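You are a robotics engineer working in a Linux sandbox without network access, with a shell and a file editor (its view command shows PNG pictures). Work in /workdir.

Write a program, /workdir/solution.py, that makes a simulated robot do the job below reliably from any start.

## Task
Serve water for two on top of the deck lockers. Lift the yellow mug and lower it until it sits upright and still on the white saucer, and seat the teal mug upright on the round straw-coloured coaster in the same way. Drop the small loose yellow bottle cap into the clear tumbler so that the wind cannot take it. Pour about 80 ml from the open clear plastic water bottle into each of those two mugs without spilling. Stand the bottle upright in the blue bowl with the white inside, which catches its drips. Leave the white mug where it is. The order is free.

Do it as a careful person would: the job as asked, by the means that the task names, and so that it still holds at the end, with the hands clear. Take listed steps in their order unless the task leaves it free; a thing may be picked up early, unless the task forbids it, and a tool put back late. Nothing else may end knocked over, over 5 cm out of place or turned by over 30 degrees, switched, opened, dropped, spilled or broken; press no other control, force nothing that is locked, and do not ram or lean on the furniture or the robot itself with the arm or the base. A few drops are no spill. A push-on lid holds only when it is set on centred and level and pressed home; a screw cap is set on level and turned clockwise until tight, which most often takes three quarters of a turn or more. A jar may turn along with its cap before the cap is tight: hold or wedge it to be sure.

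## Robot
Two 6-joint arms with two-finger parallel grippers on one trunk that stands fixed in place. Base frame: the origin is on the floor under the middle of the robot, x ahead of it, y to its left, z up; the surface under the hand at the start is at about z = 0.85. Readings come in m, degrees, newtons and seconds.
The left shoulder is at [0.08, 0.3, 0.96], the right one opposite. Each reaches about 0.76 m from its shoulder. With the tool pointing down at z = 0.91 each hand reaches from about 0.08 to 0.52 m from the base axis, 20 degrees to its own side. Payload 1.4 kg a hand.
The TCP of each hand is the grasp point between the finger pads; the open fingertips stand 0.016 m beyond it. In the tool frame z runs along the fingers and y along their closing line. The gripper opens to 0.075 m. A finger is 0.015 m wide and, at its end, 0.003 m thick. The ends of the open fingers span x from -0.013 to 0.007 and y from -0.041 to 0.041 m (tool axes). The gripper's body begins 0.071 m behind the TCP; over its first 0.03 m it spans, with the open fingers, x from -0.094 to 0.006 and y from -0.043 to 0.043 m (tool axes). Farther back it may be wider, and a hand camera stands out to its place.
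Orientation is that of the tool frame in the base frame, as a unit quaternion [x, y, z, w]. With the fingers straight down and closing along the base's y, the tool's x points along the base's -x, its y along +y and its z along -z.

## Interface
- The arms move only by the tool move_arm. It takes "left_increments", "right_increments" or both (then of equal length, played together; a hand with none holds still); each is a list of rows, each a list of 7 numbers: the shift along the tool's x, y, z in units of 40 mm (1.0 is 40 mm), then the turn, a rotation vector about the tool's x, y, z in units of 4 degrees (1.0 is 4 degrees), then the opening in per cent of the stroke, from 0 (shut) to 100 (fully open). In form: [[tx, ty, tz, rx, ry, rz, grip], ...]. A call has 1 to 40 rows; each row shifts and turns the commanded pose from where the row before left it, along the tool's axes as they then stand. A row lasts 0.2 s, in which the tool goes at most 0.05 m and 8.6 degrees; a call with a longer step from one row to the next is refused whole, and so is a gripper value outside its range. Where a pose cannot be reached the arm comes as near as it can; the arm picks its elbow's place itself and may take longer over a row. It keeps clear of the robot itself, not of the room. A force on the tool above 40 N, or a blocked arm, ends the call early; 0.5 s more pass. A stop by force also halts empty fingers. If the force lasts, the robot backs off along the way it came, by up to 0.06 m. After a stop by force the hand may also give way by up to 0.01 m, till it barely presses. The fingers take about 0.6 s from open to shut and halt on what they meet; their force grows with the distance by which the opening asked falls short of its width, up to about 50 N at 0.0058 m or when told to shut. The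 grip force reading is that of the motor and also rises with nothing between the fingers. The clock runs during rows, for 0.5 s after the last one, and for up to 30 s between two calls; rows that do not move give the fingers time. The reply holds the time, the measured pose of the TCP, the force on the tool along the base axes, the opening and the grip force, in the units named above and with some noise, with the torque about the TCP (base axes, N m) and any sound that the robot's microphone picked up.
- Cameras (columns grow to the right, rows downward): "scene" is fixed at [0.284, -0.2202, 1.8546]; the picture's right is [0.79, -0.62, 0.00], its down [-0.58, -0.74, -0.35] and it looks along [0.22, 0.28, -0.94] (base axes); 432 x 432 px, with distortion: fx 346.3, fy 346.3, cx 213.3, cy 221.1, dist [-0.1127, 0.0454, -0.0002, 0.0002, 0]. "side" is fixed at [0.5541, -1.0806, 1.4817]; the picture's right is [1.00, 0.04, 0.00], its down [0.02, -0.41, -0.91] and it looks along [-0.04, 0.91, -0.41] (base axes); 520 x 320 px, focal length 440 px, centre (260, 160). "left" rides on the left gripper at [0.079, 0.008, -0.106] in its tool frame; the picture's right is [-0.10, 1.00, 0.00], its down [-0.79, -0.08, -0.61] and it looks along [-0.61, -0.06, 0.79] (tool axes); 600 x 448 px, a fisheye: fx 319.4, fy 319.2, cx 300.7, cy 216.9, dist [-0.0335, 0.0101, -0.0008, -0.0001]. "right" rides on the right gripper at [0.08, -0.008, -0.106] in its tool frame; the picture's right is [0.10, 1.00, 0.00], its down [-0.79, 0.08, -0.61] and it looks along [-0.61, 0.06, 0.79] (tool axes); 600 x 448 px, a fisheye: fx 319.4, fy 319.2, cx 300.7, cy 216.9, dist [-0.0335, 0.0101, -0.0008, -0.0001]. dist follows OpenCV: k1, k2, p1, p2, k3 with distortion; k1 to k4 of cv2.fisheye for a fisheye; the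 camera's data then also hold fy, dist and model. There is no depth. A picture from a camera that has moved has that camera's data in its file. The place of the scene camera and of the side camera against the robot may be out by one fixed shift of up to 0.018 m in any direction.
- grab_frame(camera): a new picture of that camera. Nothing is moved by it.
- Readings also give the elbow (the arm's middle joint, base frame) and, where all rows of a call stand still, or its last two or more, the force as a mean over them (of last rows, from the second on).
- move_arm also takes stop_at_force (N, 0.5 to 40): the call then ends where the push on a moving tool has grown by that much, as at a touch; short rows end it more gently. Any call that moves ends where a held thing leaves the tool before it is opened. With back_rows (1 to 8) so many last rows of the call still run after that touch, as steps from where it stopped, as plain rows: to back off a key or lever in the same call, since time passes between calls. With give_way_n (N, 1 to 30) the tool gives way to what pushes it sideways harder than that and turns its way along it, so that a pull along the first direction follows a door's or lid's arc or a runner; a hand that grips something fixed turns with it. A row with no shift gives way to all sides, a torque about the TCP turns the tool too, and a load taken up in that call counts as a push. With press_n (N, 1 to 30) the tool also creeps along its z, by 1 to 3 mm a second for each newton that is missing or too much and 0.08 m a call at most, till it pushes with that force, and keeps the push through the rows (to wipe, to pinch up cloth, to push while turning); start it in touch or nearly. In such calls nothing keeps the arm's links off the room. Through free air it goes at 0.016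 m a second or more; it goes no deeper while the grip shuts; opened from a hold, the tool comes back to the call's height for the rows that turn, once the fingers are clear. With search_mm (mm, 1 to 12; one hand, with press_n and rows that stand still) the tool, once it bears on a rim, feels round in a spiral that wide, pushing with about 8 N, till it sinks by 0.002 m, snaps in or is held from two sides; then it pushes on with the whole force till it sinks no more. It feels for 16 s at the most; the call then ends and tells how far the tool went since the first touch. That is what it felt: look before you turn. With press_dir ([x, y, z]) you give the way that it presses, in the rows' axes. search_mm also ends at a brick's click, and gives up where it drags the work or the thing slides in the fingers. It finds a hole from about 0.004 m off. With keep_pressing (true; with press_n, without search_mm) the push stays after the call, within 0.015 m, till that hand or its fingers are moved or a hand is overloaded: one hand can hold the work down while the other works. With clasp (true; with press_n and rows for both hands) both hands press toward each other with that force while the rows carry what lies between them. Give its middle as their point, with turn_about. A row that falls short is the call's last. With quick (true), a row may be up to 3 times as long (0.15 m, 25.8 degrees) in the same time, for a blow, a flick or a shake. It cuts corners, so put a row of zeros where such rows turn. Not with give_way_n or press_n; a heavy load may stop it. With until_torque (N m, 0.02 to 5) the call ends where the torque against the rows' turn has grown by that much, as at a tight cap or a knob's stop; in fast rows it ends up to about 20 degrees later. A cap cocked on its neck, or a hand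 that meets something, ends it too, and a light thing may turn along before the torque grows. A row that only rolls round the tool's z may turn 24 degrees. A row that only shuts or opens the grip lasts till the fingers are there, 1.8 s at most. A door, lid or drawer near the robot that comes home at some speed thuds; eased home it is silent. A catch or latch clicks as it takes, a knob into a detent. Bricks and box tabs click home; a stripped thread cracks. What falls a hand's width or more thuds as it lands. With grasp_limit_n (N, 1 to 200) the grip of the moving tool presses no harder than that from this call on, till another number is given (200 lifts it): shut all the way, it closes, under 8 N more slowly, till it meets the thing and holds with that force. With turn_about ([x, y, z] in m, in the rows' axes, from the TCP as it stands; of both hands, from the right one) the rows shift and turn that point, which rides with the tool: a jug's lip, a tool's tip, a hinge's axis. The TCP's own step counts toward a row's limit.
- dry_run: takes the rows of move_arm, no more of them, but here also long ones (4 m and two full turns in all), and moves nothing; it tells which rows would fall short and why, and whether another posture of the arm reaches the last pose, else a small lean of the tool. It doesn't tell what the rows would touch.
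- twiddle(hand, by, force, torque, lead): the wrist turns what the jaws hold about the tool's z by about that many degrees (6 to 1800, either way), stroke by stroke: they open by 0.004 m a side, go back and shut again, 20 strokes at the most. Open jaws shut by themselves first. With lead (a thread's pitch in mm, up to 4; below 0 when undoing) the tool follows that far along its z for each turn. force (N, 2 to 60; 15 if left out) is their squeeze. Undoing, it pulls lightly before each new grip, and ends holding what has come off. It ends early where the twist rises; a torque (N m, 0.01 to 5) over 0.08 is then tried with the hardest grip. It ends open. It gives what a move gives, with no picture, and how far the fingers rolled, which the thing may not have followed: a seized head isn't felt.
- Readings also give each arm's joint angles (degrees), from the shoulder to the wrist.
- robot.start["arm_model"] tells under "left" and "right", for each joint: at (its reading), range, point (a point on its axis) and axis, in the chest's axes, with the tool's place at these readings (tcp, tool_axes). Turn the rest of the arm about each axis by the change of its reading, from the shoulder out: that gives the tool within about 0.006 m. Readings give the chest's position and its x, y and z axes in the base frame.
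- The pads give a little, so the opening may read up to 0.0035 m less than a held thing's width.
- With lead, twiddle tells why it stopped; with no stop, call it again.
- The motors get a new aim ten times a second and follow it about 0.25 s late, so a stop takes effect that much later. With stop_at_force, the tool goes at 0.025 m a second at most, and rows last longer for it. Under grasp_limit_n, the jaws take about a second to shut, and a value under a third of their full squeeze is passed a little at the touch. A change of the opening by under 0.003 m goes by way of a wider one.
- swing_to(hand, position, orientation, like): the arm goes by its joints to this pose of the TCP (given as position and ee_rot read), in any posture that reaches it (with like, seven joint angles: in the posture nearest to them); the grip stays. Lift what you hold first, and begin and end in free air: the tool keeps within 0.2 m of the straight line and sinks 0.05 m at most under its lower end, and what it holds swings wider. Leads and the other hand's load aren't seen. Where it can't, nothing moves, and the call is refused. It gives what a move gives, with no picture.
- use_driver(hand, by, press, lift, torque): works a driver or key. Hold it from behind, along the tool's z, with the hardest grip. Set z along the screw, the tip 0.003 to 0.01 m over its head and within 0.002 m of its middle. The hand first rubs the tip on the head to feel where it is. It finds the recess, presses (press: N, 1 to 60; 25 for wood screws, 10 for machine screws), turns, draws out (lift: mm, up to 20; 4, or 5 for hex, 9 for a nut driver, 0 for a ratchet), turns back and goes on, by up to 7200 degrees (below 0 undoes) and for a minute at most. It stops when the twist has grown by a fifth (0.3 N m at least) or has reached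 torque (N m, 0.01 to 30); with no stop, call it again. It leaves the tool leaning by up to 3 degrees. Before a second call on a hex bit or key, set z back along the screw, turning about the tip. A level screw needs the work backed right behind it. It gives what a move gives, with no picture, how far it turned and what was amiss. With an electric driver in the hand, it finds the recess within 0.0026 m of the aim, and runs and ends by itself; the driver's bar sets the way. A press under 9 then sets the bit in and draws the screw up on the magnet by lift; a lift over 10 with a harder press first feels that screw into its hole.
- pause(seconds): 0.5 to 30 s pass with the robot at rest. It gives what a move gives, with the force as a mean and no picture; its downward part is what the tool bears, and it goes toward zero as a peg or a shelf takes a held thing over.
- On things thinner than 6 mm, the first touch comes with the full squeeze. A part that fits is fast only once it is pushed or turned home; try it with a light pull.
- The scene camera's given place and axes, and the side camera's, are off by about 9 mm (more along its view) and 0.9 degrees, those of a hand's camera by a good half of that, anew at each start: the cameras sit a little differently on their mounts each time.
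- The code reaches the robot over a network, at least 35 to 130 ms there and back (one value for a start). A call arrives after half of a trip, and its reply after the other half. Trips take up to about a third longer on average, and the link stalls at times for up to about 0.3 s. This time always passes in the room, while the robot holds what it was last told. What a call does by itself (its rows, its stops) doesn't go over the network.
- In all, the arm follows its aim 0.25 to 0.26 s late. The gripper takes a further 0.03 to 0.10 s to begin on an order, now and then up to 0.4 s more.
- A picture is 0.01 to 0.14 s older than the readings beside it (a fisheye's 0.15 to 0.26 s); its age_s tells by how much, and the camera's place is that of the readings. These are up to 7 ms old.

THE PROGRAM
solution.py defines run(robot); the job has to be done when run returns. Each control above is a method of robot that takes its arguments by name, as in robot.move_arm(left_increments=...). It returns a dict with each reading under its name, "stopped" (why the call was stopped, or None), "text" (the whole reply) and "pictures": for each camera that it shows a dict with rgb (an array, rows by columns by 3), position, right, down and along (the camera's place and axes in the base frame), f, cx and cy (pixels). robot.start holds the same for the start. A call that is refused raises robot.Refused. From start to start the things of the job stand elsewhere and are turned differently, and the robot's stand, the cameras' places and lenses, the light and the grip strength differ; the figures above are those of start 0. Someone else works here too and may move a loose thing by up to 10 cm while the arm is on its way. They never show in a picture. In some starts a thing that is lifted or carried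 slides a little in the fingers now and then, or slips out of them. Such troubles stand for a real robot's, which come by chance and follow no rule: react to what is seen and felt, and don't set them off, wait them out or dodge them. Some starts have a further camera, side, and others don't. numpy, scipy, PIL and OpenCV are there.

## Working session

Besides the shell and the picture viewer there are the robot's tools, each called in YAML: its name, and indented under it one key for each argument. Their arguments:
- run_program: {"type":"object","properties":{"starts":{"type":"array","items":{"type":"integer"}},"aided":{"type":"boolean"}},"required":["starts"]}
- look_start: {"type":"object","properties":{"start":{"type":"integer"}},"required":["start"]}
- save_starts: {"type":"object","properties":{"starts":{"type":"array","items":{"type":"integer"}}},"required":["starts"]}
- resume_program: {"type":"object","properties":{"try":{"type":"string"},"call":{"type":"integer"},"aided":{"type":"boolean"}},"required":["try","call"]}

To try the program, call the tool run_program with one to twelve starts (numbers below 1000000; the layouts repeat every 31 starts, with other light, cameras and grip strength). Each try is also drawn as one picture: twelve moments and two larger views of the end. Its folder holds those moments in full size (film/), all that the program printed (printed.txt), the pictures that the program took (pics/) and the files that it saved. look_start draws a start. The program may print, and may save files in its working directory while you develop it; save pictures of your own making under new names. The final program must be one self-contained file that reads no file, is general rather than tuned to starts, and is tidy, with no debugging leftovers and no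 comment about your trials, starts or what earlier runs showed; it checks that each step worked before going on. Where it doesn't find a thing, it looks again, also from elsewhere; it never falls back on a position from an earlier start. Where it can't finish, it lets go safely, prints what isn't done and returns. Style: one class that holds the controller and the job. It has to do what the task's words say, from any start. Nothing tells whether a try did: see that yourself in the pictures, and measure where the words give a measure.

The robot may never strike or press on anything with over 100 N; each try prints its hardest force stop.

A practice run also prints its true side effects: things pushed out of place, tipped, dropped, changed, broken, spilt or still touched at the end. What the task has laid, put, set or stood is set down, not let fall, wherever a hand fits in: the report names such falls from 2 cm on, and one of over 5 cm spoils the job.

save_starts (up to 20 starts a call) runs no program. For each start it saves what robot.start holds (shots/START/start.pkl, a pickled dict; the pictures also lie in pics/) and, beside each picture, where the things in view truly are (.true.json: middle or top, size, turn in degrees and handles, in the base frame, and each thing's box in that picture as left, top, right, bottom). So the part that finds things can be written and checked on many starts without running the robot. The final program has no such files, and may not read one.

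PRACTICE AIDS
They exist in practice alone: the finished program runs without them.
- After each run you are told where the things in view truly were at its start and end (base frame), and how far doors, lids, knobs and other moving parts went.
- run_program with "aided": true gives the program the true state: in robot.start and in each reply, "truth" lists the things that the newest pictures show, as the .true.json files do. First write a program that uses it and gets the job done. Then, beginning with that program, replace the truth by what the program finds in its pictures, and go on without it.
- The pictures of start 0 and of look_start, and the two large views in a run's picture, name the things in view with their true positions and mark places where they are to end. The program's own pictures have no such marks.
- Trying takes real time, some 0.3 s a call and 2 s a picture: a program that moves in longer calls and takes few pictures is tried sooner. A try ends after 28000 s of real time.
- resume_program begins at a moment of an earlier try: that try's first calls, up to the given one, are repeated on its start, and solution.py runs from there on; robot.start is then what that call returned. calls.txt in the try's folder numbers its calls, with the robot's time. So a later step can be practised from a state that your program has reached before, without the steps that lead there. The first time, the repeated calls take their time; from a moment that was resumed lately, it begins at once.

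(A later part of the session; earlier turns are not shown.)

```bash
cd /workdir; wc -l src/*; cut -c1-230 runs/008_start0/log.txt | grep -v "look scene" | head -150
```

```text
   98 src/a_const.py
  122 src/b_kin.py
  402 src/c_see.py
  109 src/d_find.py
  275 src/e_plan.py
  113 src/f_move.py
  354 src/g_job.py
 1473 total
  3   5.6 calibrate_mount .
  3   5.6   -> True
  7  15.9 calibrate_mount .
  7  15.9   -> True
  8  20.2 survey
 10  20.2  locate bowl True [0. 0. 0.] [ 690.2 -218.3  850. ]
 10  20.2  locate saucer True [0. 0. 0.] [702.4 219.2 850. ]
 10  20.2  locate yellow mug True [0. 0. 0.] [559.3 342.3 850. ]
 10  20.2  locate teal mug True [0. 0. 0.] [417.3  68.5 850. ]
 10  20.2  locate coaster True [0. 0. 0.] [646.3 -40.3 850. ]
 10  20.2  locate cap True [0. 0. 0.] [457.2 338.2 850. ]
 10  20.2  travel left [ 355.4  247.9 1120.   -10.    66.     0. ]
 11  28.4  travel right [ 355.4 -247.9 1120.    10.    66.     0. ]
 14  31.8  look left bow77 sau96 yel77 tea71 coa81 cap96
 14  31.8  look right bow87 sau96 yel52 tea74 coa61 cap75
 14  31.8  locate bottle True [0. 0. 0.] [ 517.1 -169.6  850. ]
 14  31.8  locate white mug True [0. 0. 0.] [ 710.3 -340.1  850. ]
 14  31.8  locate tumbler True [0. 0. 0.] [450.8 220.4 850. ]
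 14  31.8   things bow [ 677.9 -215.2] sau [698.6 222.3] yel [559.1 350.1] tea [412.3  75.1] coa [640.4 -37.2] cap [456.7 346.6] bot [ 516.6 -169.4] whi [ 710.4 -340.1] tum [450.8 220.4]
 14  31.8 seat cap
 14  31.8  pick cap [450.8 220.4 930. ]
 14  31.8   plan_grasp cap [450.8 220.4 930. ]
 14  31.8     -> ['left', array([ 4.8, 66. , -1.8])]
 14  31.8   travel right [ 232.1 -545.7 1100.   -55.    60.     0. ]
 15  47.7   travel left [455.  346.5 901.8   4.8  66.    0. ]
 18  50.3   look left bow70 yel81 tea72 coa84 cap98 tum89
 18  50.3   travel left [454.4 346.8 901.8   4.8  66.    0. ]
 20  54.7   look left yel81 cap98 tum83
 22  57.7   settle left [ 1.3 -0.4  4.7] -> [ 0.  -0.6  1.1] 1 trim [-0.1  0.5  0.3 -0.3  0.6 -0.5]
 24  60.4   settle left [ 0.9 -0.6  1.4] -> [-0.4 -0.7 -0.6] 1 trim [-0.   0.5  0.5 -0.4  0.6 -0.3]
 25  60.4   look left yel69 cap93 tum82
 28  64.5   settle left [-1.9 -0.4 -1.7] -> [-0.1  0.4 -1.3] 2 trim [ 0.   0.4 -0.  -0.4  0.4  0.2]
 28  64.5   grip left 0.0 7
 29  68.1     -> width 0.0311 13.7 err [ 1.2  1.1 -1.1] None
 29  68.1   lift left 0.0
 31  70.7    look left tum84 cap85
 31  70.7      load cap foot [452.8 347.3  18.9] tilt [-0.1  0.1] inhand [ 6.5  0.1 13.5] [-22.5   0.4 -52.7] W 0.0 w 31.1 ('TRUE', 'lid', [0.447, 0.355, 0.874], 'tilt', 1, [0.867, 0.881], 'mid', array([452.8, 347.3, 875.4]))
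 31  70.7  place left .
 31  70.7   plan_placing left [450.9 220.9 930. ]
 31  70.7     -> [np.float64(-0.19958486086527585), np.float64(0.06814491003751755)]
 31  70.7   travel left [451.5 220.6 984.  -11.4  66.9   0.9]
 34  73.5   refit_load .
 34  73.5   look left bow56 yel87 tea68 coa83 tum92 cap89
 34  73.5     load cap foot [452.5 312.5 113.9] tilt [-9.4  0.3] inhand [10.6  1.   2.5] [-13.5   0.2 -55.7] W 0.0 w 31.1 ('TRUE', 'lid', [0.456, 0.318, 0.961], 'tilt', 1, [0.954, 0.968], 'mid', array([451.5, 312.5, 970.3]))
 34  73.5   travel left [460.4 217.8 974.  -11.4  76.3   0.9]
 36  78.4   look left bow78 sau99 yel84 tea84 coa88 bot72 tum98 cap96
 36  78.4     load cap foot [441.6 224.6 124.4] tilt [ 9.8 -1.8] inhand [18.4  1.6 -2.4] [-23.3   0.4 -52.4] W 0.0 w 31.1 ('TRUE', 'lid', [0.452, 0.226, 0.967], 'tilt', 10, [0.957, 0.976], 'mid', array([442.7, 224.4, 980.8]))
 36  78.4   travel left [468.1 215.7 974.3 -11.4  66.    1.1]
 38  81.5   look left bow74 sau96 yel82 tea83 coa88 bot64 tum96 cap82
 38  81.5     load cap foot [450.4 219.6 115.6] tilt [0.9 0.5] inhand [18.9  1.4 -2. ] [-23.4   1.  -52.3] W 0.0 w 31.1 ('TRUE', 'lid', [0.462, 0.22, 0.962], 'tilt', 1, [0.955, 0.968], 'mid', array([450.5, 219.7, 972.1]))
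 40  84.9   settle left [-0.3 -0.7 -3.1] -> [-0.1 -0.3 -0.8] 1 trim [ 0.  -0.6  0.2 -0.3  0.1  0.4]
 44  89.9   settle left [ 0.2 -0.4  4.8] -> [0.6 0.2 2.7] 3 trim [ 0.1  0.9  0.3 -0.3  0.1  0.3]
 44  89.9   let_go left
 44  89.9    grip left 0.039 5
 45  91.5      -> width 0.0383 0.2 err [ 0.1 -0.1  0.3] None
 49  93.4    locate cap False [452.1 221.6 858. ] [452.1 221.6 858. ]
 49  93.4    look left bow71 sau95 yel81 tea81 coa88 bot62 tum93 cap-16
 49  93.4    look side bow83 sau99 yel50 tea58 coa94 bot69 whi73 tum67
 49  93.4   things bow [ 677.3 -215.8] sau [698.2 221.9] yel [558.8 350.1] tea [411.8  75.5] coa [639.5 -37.4] bot [ 516.1 -169.3] whi [ 709.4 -340.1] tum [451.7 221.3] cap [452.1 221.6]
 49  93.4 prepare teal mug
 49  93.4  plan_pour teal mug [639.5 -37.4 855. ] . 0.015
 49  93.4    -> [array([-30.4,  55.5,   2. ]), array([ 679.5,   48.7, 1084.6,  -56.8,   15.8, -122.4])]
 49  93.4  seat teal mug
 49  93.4   pick teal mug [639.5 -37.4 855. ]
 49  93.4    plan_grasp teal mug [639.5 -37.4 855. ]
 49  93.4      -> ['right', array([49.6, 41.9,  5.1])]
 49  93.4    travel left [ 232.1  545.7 1100.    55.    60.     0. ]
 50 102.8    travel right [386.   99.9 970.9  49.6  41.9   0. ]
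 54 107.9    locate cap True [452.1 221.6 858. ] [575.8 313.3 850. ]
 54 107.9    look right bow60 sau98 yel61 tea82 coa92 bot72 tum49
 54 107.9    look side bow83 sau99 yel52 tea56 coa94 bot69 whi74 tum57 cap-4
 54 107.9    travel right [386.1 100.1 970.9  49.6  41.9   0. ]
 56 113.5    look right sau73 yel61 tea68 coa93 tum48
 59 117.8    settle right [-1.1 -3.   0.7] -> [ 0.7  0.9 -0.4] 2 trim [ 0.1  0.6  0.  -0.5  0.1 -0. ]
 63 122.4    settle right [0.7 1.5 2.4] -> [-0.2 -0.5 -2. ] 3 trim [ 0.1  0.3  0.1 -0.4 -0.1  0. ]
 66 122.4    locate teal mug False [412.2  75.5 850. ] [412.2  75.5 850. ]
 66 122.4    look right tea34 coa90
 66 122.4    look side bow83 sau99 yel52 tea62 coa94 bot70 whi74 tum58 cap-5
 68 128.8    settle right [0.4 1.2 4.3] -> [0.2 0.1 0.1] 1 trim [-0.   0.5  0.4 -0.5  0.1 -0.2]
 68 128.8    grip right 0.0 7
 69 131.0      -> width 0.0074 50.3 err [0.7 0.1 0.5] None
 69 131.0    lift right 2.5
 72 134.5     look right coa90 tea88
 72 134.5       load teal mug foot [407.8  71.4  13.4] tilt [1.5 0.2] inhand [ 62.2 -33.8  51.4] [-42.4  -1.2 -38.5] W 2.7 w 7.3 ('TRUE', 'mug', [0.42, 0.078, 0.906], 'tilt', 2, [0.86, 0.952], 'mid', array([408.9,  71.6, 907.4]))
 72 134.5   place right .
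 72 134.5    plan_placing right [640.1 -37.3 855. ]
 72 134.5      -> [np.float64(0.49510627216098885), np.float64(0.029960005983710288)]
 72 134.5    travel right [625.8  -4.5 961.8  28.4  42.2  -1.6]
 76 138.4    locate cap True [575.7 313.4 850. ] [575.8 313.3 850. ]
 76 138.4    look right sau99 yel59 coa94 tum71 cap-11 tea85
 76 138.4    look side bow84 sau99 yel62 coa93 bot65 whi74 cap-34 tea52
 76 138.4      load teal mug foot [558.3  -9.2  39.7] tilt [1. 0.] inhand [ 62.  -33.5  51.9] [-42.8  -1.6 -38. ] W 2.7 w 7.3 ('TRUE', 'mug', [0.57, -0.005, 0.934], 'tilt', 0, [0.889, 0.978], 'mid', array([559.1,  -9.2, 933.7]))
 76 138.4    travel right [623.8  -5.1 961.9  28.4  41.6  -2.1]
 80 143.4    locate cap True [575.7 313.3 850. ] [575.7 312.8 850. ]
 80 143.4    look right bow78 sau96 yel68 cap-7 tea88
 80 143.4    look side bow87 sau99 coa92 bot71 whi75 tum63 tea68
 80 143.4      load teal mug foot [639.  -32.8  35.8] tilt [-0.8 -0.6] inhand [ 61.7 -33.4  52. ] [-42.4  -1.6 -38.5] W 2.7 w 7.3 ('TRUE', 'mug', [0.649, -0.034, 0.93], 'tilt', 1, [0.886, 0.975], 'mid', array([638.4, -33.3, 929.8]
 83 148.8    settle right [-1.5  3.   4.3] -> [-0.  -1.  -0.9] 2 trim [-0.3  0.4 -0.2 -0.1 -0.4  0.2]
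 87 153.4    settle right [ 0.5 -1.8 -1.8] -> [-0.2  0.3  0.1] 3 trim [-0.  -1.1  0.1 -0.2 -0.1  0.1]
 90 153.4    locate bowl False [ 676.6 -216.7  850. ] [ 676.6 -216.7  850. ]
 90 153.4    locate cap True [575.5 312.8 850. ] [575.7 312.5 850. ]
 90 153.4    look right bow68 sau99 yel73 cap-7 tea85
 90 153.4    look side bow91 sau99 bot62 whi76 tum64 tea68
 90 153.4      load teal mug foot [640.2 -40.   16. ] tilt [-0.3 -0.3] inhand [ 61.5 -33.3  52.5] [-42.   -1.8 -38.9] W 2.7 w 7.3 ('TRUE', 'mug', [0.65, -0.04, 0.91], 'tilt', 1, [0.866, 0.955], 'mid', array([640. , -40.3, 910. ]))
 94 159.9    settle right [-0.1 -0.9  2.2] -> [0.7 0.2 3.4] 3 trim [ 0.1  0.4 -0.7  0.3 -0.  -0.1]
 94 159.9    lower right [624.3  -6.  932.8  28.4  42.7  -2.4]
 95 162.8      -> width 0.0073 49.9 err [1.4 0.9 0. ] [641.  -37.2   2.9]
 95 162.8    let_go right
 95 162.8     grip right 0.04 5
 96 164.4       -> width 0.0393 0.0 err [0.1 0.1 0.2] None
100 166.5     locate cap True [575.4 312.7 850. ] [575.2 312.4 850. ]
100 166.5     look right bow76 sau98 yel60 cap-9 tea58
100 166.5     look side bow93 sau99 bot71 whi76 tum62 cap6 tea55
100 166.5    things bow [ 676.3 -217.1] sau [698.  220.6] yel [558.6 348.7] coa [639.9 -38.3] bot [ 514.8 -170.5] whi [ 707.8 -341.8] tum [451.5 219.1] cap [575.2 312.4] tea [642.1 -38.6]
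100 166.5 prepare yellow mug
100 166.5  plan_pour yellow mug [698.  220.6 859. ] . 0.015
100 166.5    -> None
100 166.5  plan_pour yellow mug [558.6 348.7 850. ] . 0.015
100 166.5    -> None
100 166.5  plan_pour yellow mug [554.6  53.5 850. ] . 0.022
100 166.5    -> [array([ 7.8, 87.3,  2. ]), array([ 573.8,  117.6,  992.7,  -77.7,   36.1, -137.2])]
100 166.5  plan_grasp yellow mug [554.6  53.5 850. ]
100 166.5    -> ['left', array([ 7.4, 61.4, 33.3])]
100 166.5  pick yellow mug [554.6  53.5 850. ]
100 166.5   plan_grasp yellow mug [554.6  53.5 850. ]
100 166.5     -> ['left', array([10.1, 61.5, 52.8])]
100 166.5   travel right [ 232.1 -545.7 1100.   -55.    60.     0. ]
101 175.4   travel left [550.6 383.3 973.5  10.1  61.5   0. ]
104 178.6   look left sau96 yel86
104 178.6   travel left [550.6 383.2 973.5  10.1  61.5   0. ]
106 181.9   look left sau94 yel88
108 184.6   settle left [-0.5  1.2  6.5] -> [-0.3  0.1  0.5] 1 trim [-0.1  0.5  0.5 -0.4 -0.2  0.3]
112 189.2   settle left [-1.1  0.4 -3.2] -> [ 0.2 -0.  -0.8] 3 trim [-0.2 -0.2 -0.8  0.4  0.1  0.1]
113 189.2   look left sau96 yel81
117 194.2   settle left [1.5 0.  4.8] -> [0.5 0.  0.4] 3 trim [-0.1 -0.5 -0.5 -0.  -0.2 -0. ]
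117 194.2   grip left 0.0 7
118 196.5     -> width 0.0061 50.0 err [0.6 0.3 0.5] None
118 196.5   lift left 2.5
121 200.0    look left sau96 yel85
121 200.0      load yellow mug foot [555.3 348.8  25.8] tilt [ 1.7 -0.6] inhand [ 38.8 -35.   72.8] [-28.3  -0.8 -49.8] W 3.6 w 6.0 ('TRUE', 'mug', [0.553, 0.338, 0.919], 'tilt', 0, [0.875, 0.964], 'mid', array([556.6, 348.3, 919.
121 200.0  place left .
121 200.0   plan_placing left [554.6  53.5 850. ]
121 200.0     -> [np.float64(-0.46237407062261654), np.float64(0.034999997794628146)]
121 200.0   travel left [568.   87.2 958.9 -26.5  60.4  -1.7]
125 204.5   locate cap False [575.3 312.4 850. ] [575.3 312.4 850. ]
125 204.5   look left bow55 sau95 bot85 cap0 tea42 yel85
125 204.5   look side bow93 sau99 bot63 whi74 tum62 tea59 yel73
125 204.5     load yellow mug foot [557.2 138.5  29.8] tilt [-1.  -0.2] inhand [ 38.4 -34.9  72.8] [-27.8  -1.2 -50.1] W 3.6 w 6.0 ('TRUE', 'mug', [0.544, 0.128, 0.924], 'tilt', 2, [0.879, 0.97], 'mid', array([556.4, 138.4, 923.8]
125 204.5   travel left [568.1  87.6 958.5 -26.5  60.9  -2.5]
129 209.2   locate teal mug False [641.7 -38.  855. ] [641.7 -38.  855. ]
```

```bash
cd /workdir && cat src/a_const.py src/b_kin.py
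```

```text
"""Serves water for two on the deck lockers.

The things are tracked by fitting their outlines to the pictures.  The same filter estimates where the
cameras and the hands truly are, so every grasp and placing is aimed by sight just before it is made.
Lengths are in metres and angles in radians.  A pose is (x, y, z, azimuth, pitch, roll) of a TCP.
"""
from collections import namedtuple

import cv2
import numpy as np
from scipy.spatial.transform import Rotation

DEG = np.pi / 180
UP = np.array([0.0, 0.0, 1.0])
BALL = np.array([(np.cos(a) * np.cos(b), np.sin(a) * np.cos(b), np.sin(b))
                 for a in np.arange(8) * np.pi / 4 for b in np.arange(-2, 3) * np.pi / 4])
TOP = 0.85
SIDE = {"left": 1, "right": -1}
OTHER = {"left": "right", "right": "left"}
SCALE = np.array([1, 1, 1, 0.25, 0.25, 0.25])

# The arms.  Joints are ordered base, shoulder, elbow, wrist pitch, wrist yaw, roll.
BASE = np.array([0.06, 0.3, 0.96])
UPPER_ARM, FOREARM, WRIST = 0.264, np.array([-0.06, 0.245]), 0.074
TOOL = np.array([0.044, 0.0, 0.1663])
JOINT_RANGE = np.array([[-140, -80, 16, -88, -88, -118], [140, 115, 173, 88, 88, 118]]) * DEG
JOINT_LOW = np.array([-120, -60, 21, -79, -82, -112]) * DEG
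JOINT_HIGH = np.array([120, 110, 168, 85, 82, 112]) * DEG
STIFFNESS = np.array([80.0, 80.0, 80.0, 10.0, 10.0, 10.0])
STROKE = 0.075
APEX = np.array([0.003, 0.0, 0.016])

# Places for a hand: azimuth and radius from its arm's base, height, pitch, and perhaps yaw and roll.
PARKED = (55, 0.3, 1.1, 60)
LOOKOUTS = [{"left": (-10, 0.3, 1.12, 66), "right": (-10, 0.3, 1.12, 66)}, {"left": (-30, 0.4, 1.13, 55)},
            {"right": (-30, 0.4, 1.13, 55)}, {"left": (0, 0.45, 1.16, 45, 0, -90), "right": (0, 0.45, 1.16, 45, 0, -90)}]

# Spheres (x, y, z, radius) round a finger, with y counted from its pad, and round the rest of a hand.
FINGER = np.array([[-0.001, 0.002, 0.009, 0.008], [-0.004, 0.007, -0.012, 0.011], [-0.008, 0.011, -0.033, 0.015],
                   [-0.011, 0.016, -0.052, 0.019], [-0.048, 0.012, -0.048, 0.020]])
PALM = np.array([[-0.012, 0.022, -0.075, 0.024], [-0.012, -0.022, -0.075, 0.024], [-0.08, 0.022, -0.072, 0.026],
                 [-0.08, -0.022, -0.072, 0.026], [-0.044, 0, -0.11, 0.035], [-0.044, 0, -0.166, 0.04],
                 [0.015, 0, -0.117, 0.012], [0.048, 0, -0.117, 0.012], [0.083, 0, -0.115, 0.018]])
# Corners of a finger, and its two edges as the hand's camera sees them, from the tip back.
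FINGER_HULL = np.array([[0.007, 0, 0.017], [-0.01, 0, 0.017], [0.007, 0.004, 0.017], [-0.066, 0, -0.04],
                        [-0.1, 0, -0.06], [0.007, 0, -0.06], [0.007, 0.034, -0.06], [0.007, 0.018, -0.022]])
FINGER_EDGES = np.array([[[-0.010, 0, 0.0049], [-0.016, 0, -0.0021], [-0.024, 0.0006, -0.0101],
                          [-0.032, 0.0013, -0.0181], [-0.040, 0.002, -0.0261]],
                         [[0.006, 0.0059, 0.0039], [0.006, 0.0073, -0.0041], [0.006, 0.0089, -0.0121],
                          [0.006, 0.0121, -0.0201], [0.006, 0.0155, -0.0281]]])

# Colour channels: weights of red, green and blue, and the step that makes a clear edge.
CHANNELS = {"yellow": ([0.5, 0.5, -1.0], 40), "teal": ([-0.6, 1.0, -0.4], 12), "white": ([0.6, 0.4, 0.0], 40),
            "red": ([1.0, 0.0, 0.0], 20), "green": ([-0.5, 1.0, -0.5], 10), "pale": ([1.0, 0.0, -0.45], 12),
            "blue": ([-0.5, -0.5, 1.0], 25)}
AGAINST_DARK = ("white", "red", "pale")

# Outlines: (kind, radius, height, channel, sign).  A "ring" is seen whole, "top" and "foot" are the arcs that
# bound a body, "face" is an arc across its front, "side" its two flanks; sign 1 is stronger inside or above.
OUTLINES = {
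    "bowl": [("ring", 0.0649, 0.0561, "red", 1), ("ring", 0.0636, 0.0566, "blue", -1)],
    "saucer": [("ring", 0.0753, 0.0189, "white", 1)],
    "yellow mug": [("top", 0.0396, 0.089, "yellow", 1), ("side", 0.038, (0.01, 0.08), "yellow", 1),
                   ("foot", 0.0365, 0.0025, "yellow", 1), ("ring", 0.0346, 0.0864, "yellow", -1)],
    "teal mug": [("top", 0.0396, 0.089, "teal", 1), ("side", 0.038, (0.01, 0.08), "teal", 1),
                 ("foot", 0.0365, 0.0025, "teal", 1), ("ring", 0.0353, 0.0869, "teal", -1)],
    "coaster": [("ring", 0.0475, 0.0024, "yellow", 1)],
    "bottle": [("side", 0.0323, (0.01, 0.135), "pale", 1), ("foot", 0.0312, 0.002, "pale", 1),
               ("face", 0.0328, 0.0617, "green", 1), ("side", 0.0328, (0.064, 0.078), "green", 1),
               ("top", 0.0164, 0.1988, "yellow", 1), ("foot", 0.0154, 0.1964, "yellow", 1)],
    "white mug": [("top", 0.0398, 0.0884, "white", 1), ("side", 0.0384, (0.01, 0.08), "white", 1),
                  ("foot", 0.0371, 0.0023, "white", 1)],
    "cap": [("top", 0.0152, 0.0112, "yellow", 1), ("foot", 0.0151, 0.0, "yellow", 1)],
    "tumbler": [("top", 0.0378, 0.09, "pale", 1), ("side", 0.0394, (0.06, 0.088), "pale", 1),
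                ("foot", 0.0384, 0.0513, "pale", 1)],
}
# Bodies as upright cylinders (radius, height).
BODIES = {"saucer": [(0.075, 0.02)], "bowl": [(0.068, 0.059)], "coaster": [(0.047, 0.005)],
          "yellow mug": [(0.039, 0.088)], "teal mug": [(0.039, 0.088)], "white mug": [(0.039, 0.088)],
          "bottle": [(0.032, 0.16), (0.02, 0.213)], "tumbler": [(0.04, 0.092)], "cap": [(0.016, 0.013)]}
# Where each thing is to end, and how high above the lockers it rests there.
SEATS = {"cap": ("tumbler", 0.008), "teal mug": ("coaster", 0.005), "yellow mug": ("saucer", 0.009),
         "bottle": ("bowl", 0.01)}
AREA = (np.array([0.61, -0.02, TOP]), (0.25, 0.57))
MUGS = ("yellow mug", "teal mug", "white mug")
HANDLE = np.array([[0.050, 0.072], [0.063, 0.069], [0.072, 0.058], [0.072, 0.044], [0.064, 0.030], [0.050, 0.022]])

PLAIN = ("bowl", "saucer", "yellow mug", "teal mug", "coaster", "cap")

# Grasps: opening, the tool's pitch (least, best, most, in degrees), range of the held width, force, weight.
Grip = namedtuple("Grip", "opening pitches widths force weight")
GRIPS = {"cap": Grip(0.055, (45, 66, 70), (0.02, 0.036), 15, 0.0),
         "bottle": Grip(STROKE, (4, 10, 20), (0.05, 0.068), 45, 4.6),
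         **dict.fromkeys(MUGS[:2], Grip(0.04, (15, 62, 62), (0.0008, 0.02), 200, 2.5))}

# Pouring: millilitres to a mug, a tilt at which nothing flows, and a mug's inner radius and floor.
SERVING, DRY_TILT = 80.0, 66 * DEG
MUG_BORE, MUG_FLOOR = 0.0345, 0.007

class WaterService:
    """The controller and the job."""

    def __init__(self, robot):
        self.robot = robot
        self.reply = robot.start
        self.random = np.random.default_rng(1)
        self.fixed = [name for name in ("scene", "side") if name in robot.start["pictures"]]
        self.command = {hand: self.reading(hand) for hand in SIDE}
        self.trim = {hand: np.zeros(6) for hand in SIDE}
        self.opening = {hand: STROKE for hand in SIDE}
        self.held = {hand: None for hand in SIDE}
        self.weight = {hand: 0.0 for hand in SIDE}
        self.load_centre = {hand: np.zeros(3) for hand in SIDE}
        self.wanted = {hand: self.read_joints(hand) for hand in SIDE}
        self.water = {"teal mug": 0.0, "yellow mug": 0.0}
        self.onset = DRY_TILT
        self.start_filter()

    # ------------------------------------------------------------------ geometry

    @staticmethod
    def turn(axis, angle):
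        """Rotation matrices about the x, y or z axis."""
        angle = np.asarray(angle, float)
        matrix = np.zeros(angle.shape + (3, 3))
        i, j = (axis + 1) % 3, (axis + 2) % 3
        matrix[..., axis, axis] = 1
        matrix[..., i, i] = matrix[..., j, j] = np.cos(angle)
        matrix[..., j, i] = np.sin(angle)
        matrix[..., i, j] = -np.sin(angle)
        return matrix

    @staticmethod
    def unit(vectors):
        return vectors / (np.linalg.norm(vectors, axis=-1, keepdims=True) + 1e-12)

    @staticmethod
    def heading(azimuth):
        return np.stack([np.cos(azimuth), np.sin(azimuth), np.zeros_like(azimuth)], -1)

    def axes(self, pose):
        return self.turn(2, pose[..., 3]) @ self.turn(1, pose[..., 4] + np.pi / 2) @ self.turn(2, pose[..., 5])

    @staticmethod
    def as_pose(position, axes):
        azimuth = np.arctan2(axes[..., 1, 2], axes[..., 0, 2])
        pitch = -np.arcsin(np.clip(axes[..., 2, 2], -1, 1))
        roll = np.arctan2(axes[..., 2, 1], -axes[..., 2, 0])
        return np.concatenate([position, np.stack([azimuth, pitch, roll], -1)], -1)

    def forward(self, hand, joints, links=False):
        """The TCP's position and axes at these joint angles, or the spheres round the arm's links."""
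        base, shoulder, elbow, pitch, yaw, roll = np.moveaxis(joints, -1, 0)
        plane = self.turn(2, base)
        upper, fore = plane @ self.turn(1, shoulder), plane @ self.turn(1, shoulder + elbow)
        link = plane @ self.turn(1, shoulder + elbow + pitch - np.pi / 2)
        at_shoulder = BASE * [1, SIDE[hand], 1] + 0.02 * plane[..., 0]
        at_elbow = at_shoulder + UPPER_ARM * upper[..., 2]
        at_pitch = at_elbow + FOREARM[0] * fore[..., 0] + FOREARM[1] * fore[..., 2]
        at_wrist = at_pitch + WRIST * link[..., 0]
        if links:
            bend = at_elbow + FOREARM[0] * fore[..., 0] + 0.05 * fore[..., 2]
            centres = [at_shoulder + k * (at_elbow - at_shoulder) for k in (0.25, 0.5, 0.75, 1)]
            centres += [bend + k * (at_pitch - bend) for k in (0, 0.25, 0.5, 0.75, 1)]
            centres = np.stack(centres + [at_wrist + 0.07 * link[..., 2]], -2)
            return centres, np.array([0.045, 0.045, 0.045, 0.055, 0.045, 0.04, 0.038, 0.038, 0.042, 0.038])
        axes = link @ self.turn(2, yaw) @ self.turn(1, np.pi / 2) @ self.turn(2, roll)
        return at_wrist + axes @ TOOL, axes

    def inverse(self, hand, position, axes):
        """Joint angles for a TCP pose, and how far they keep from the limits (negative: out of reach)."""
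        wrist = position - axes @ TOOL - BASE * [1, SIDE[hand], 1]
        base = np.arctan2(wrist[..., 1], wrist[..., 0])
        local = self.turn(2, -base) @ axes
        yaw = np.arcsin(np.clip(local[..., 1, 2], -1, 1))
        dip = np.arctan2(-local[..., 2, 2], local[..., 0, 2])
        roll = np.arctan2(local[..., 1, 0], local[..., 1, 1])
        out = np.hypot(wrist[..., 0], wrist[..., 1]) - 0.02 - WRIST * np.cos(dip)
        rise = wrist[..., 2] + WRIST * np.sin(dip)
        fore = np.hypot(*FOREARM)
        cosine = (out ** 2 + rise ** 2 - UPPER_ARM ** 2 - fore ** 2) / (2 * UPPER_ARM * fore)
        bend = np.arccos(np.clip(cosine, -1, 1))
        shoulder = np.arctan2(out, rise) - np.arctan2(fore * np.sin(bend), UPPER_ARM + fore * np.cos(bend))
        elbow = bend + np.arctan2(-FOREARM[0], FOREARM[1])
        joints = np.stack([base, shoulder, elbow, dip + np.pi / 2 - shoulder - elbow, yaw, roll], -1)
        room = np.minimum(joints - JOINT_LOW, JOINT_HIGH - joints).min(-1)
        return joints, np.minimum(room, 2 * (0.99 - cosine))

    def reading(self, hand):
        return np.array(self.reply[hand + "_position"]), Rotation.from_quat(self.reply[hand + "_ee_rot"]).as_matrix()

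    def read_joints(self, hand):
        return self.inverse(hand, *self.reading(hand))[0]

    def true_frame(self, hand, joints=None):
        """Where the TCP truly is at these read joint angles, by default the present ones."""
        error = self.state[self.slot[hand]]
        joints = self.read_joints(hand) if joints is None else joints
        position, axes = self.forward(hand, joints + error[:6] + error[6:12])
        return position + error[12:], axes

    def true_pose(self, hand):
        return self.as_pose(*self.true_frame(hand))

    def joints_for(self, hand, pose):
        """The joint readings at which the TCP truly has this pose, and their room to the limits."""
        error = self.state[self.slot[hand]]
        joints, room = self.inverse(hand, pose[..., :3] - error[12:], self.axes(pose))
        joints = joints - error[:6] - error[6:12]
        return joints, np.minimum(room, np.minimum(joints - JOINT_LOW, JOINT_HIGH - joints).min(-1))

    @staticmethod
    def both_fingers(points, opening):
        """Points given from one pad, as they lie on the two fingers."""
        moved = np.array(points, float)
        moved[..., 1] += opening / 2
        mirrored = moved.copy()
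        mirrored[..., 1] *= -1
        return np.concatenate([moved, mirrored])
```

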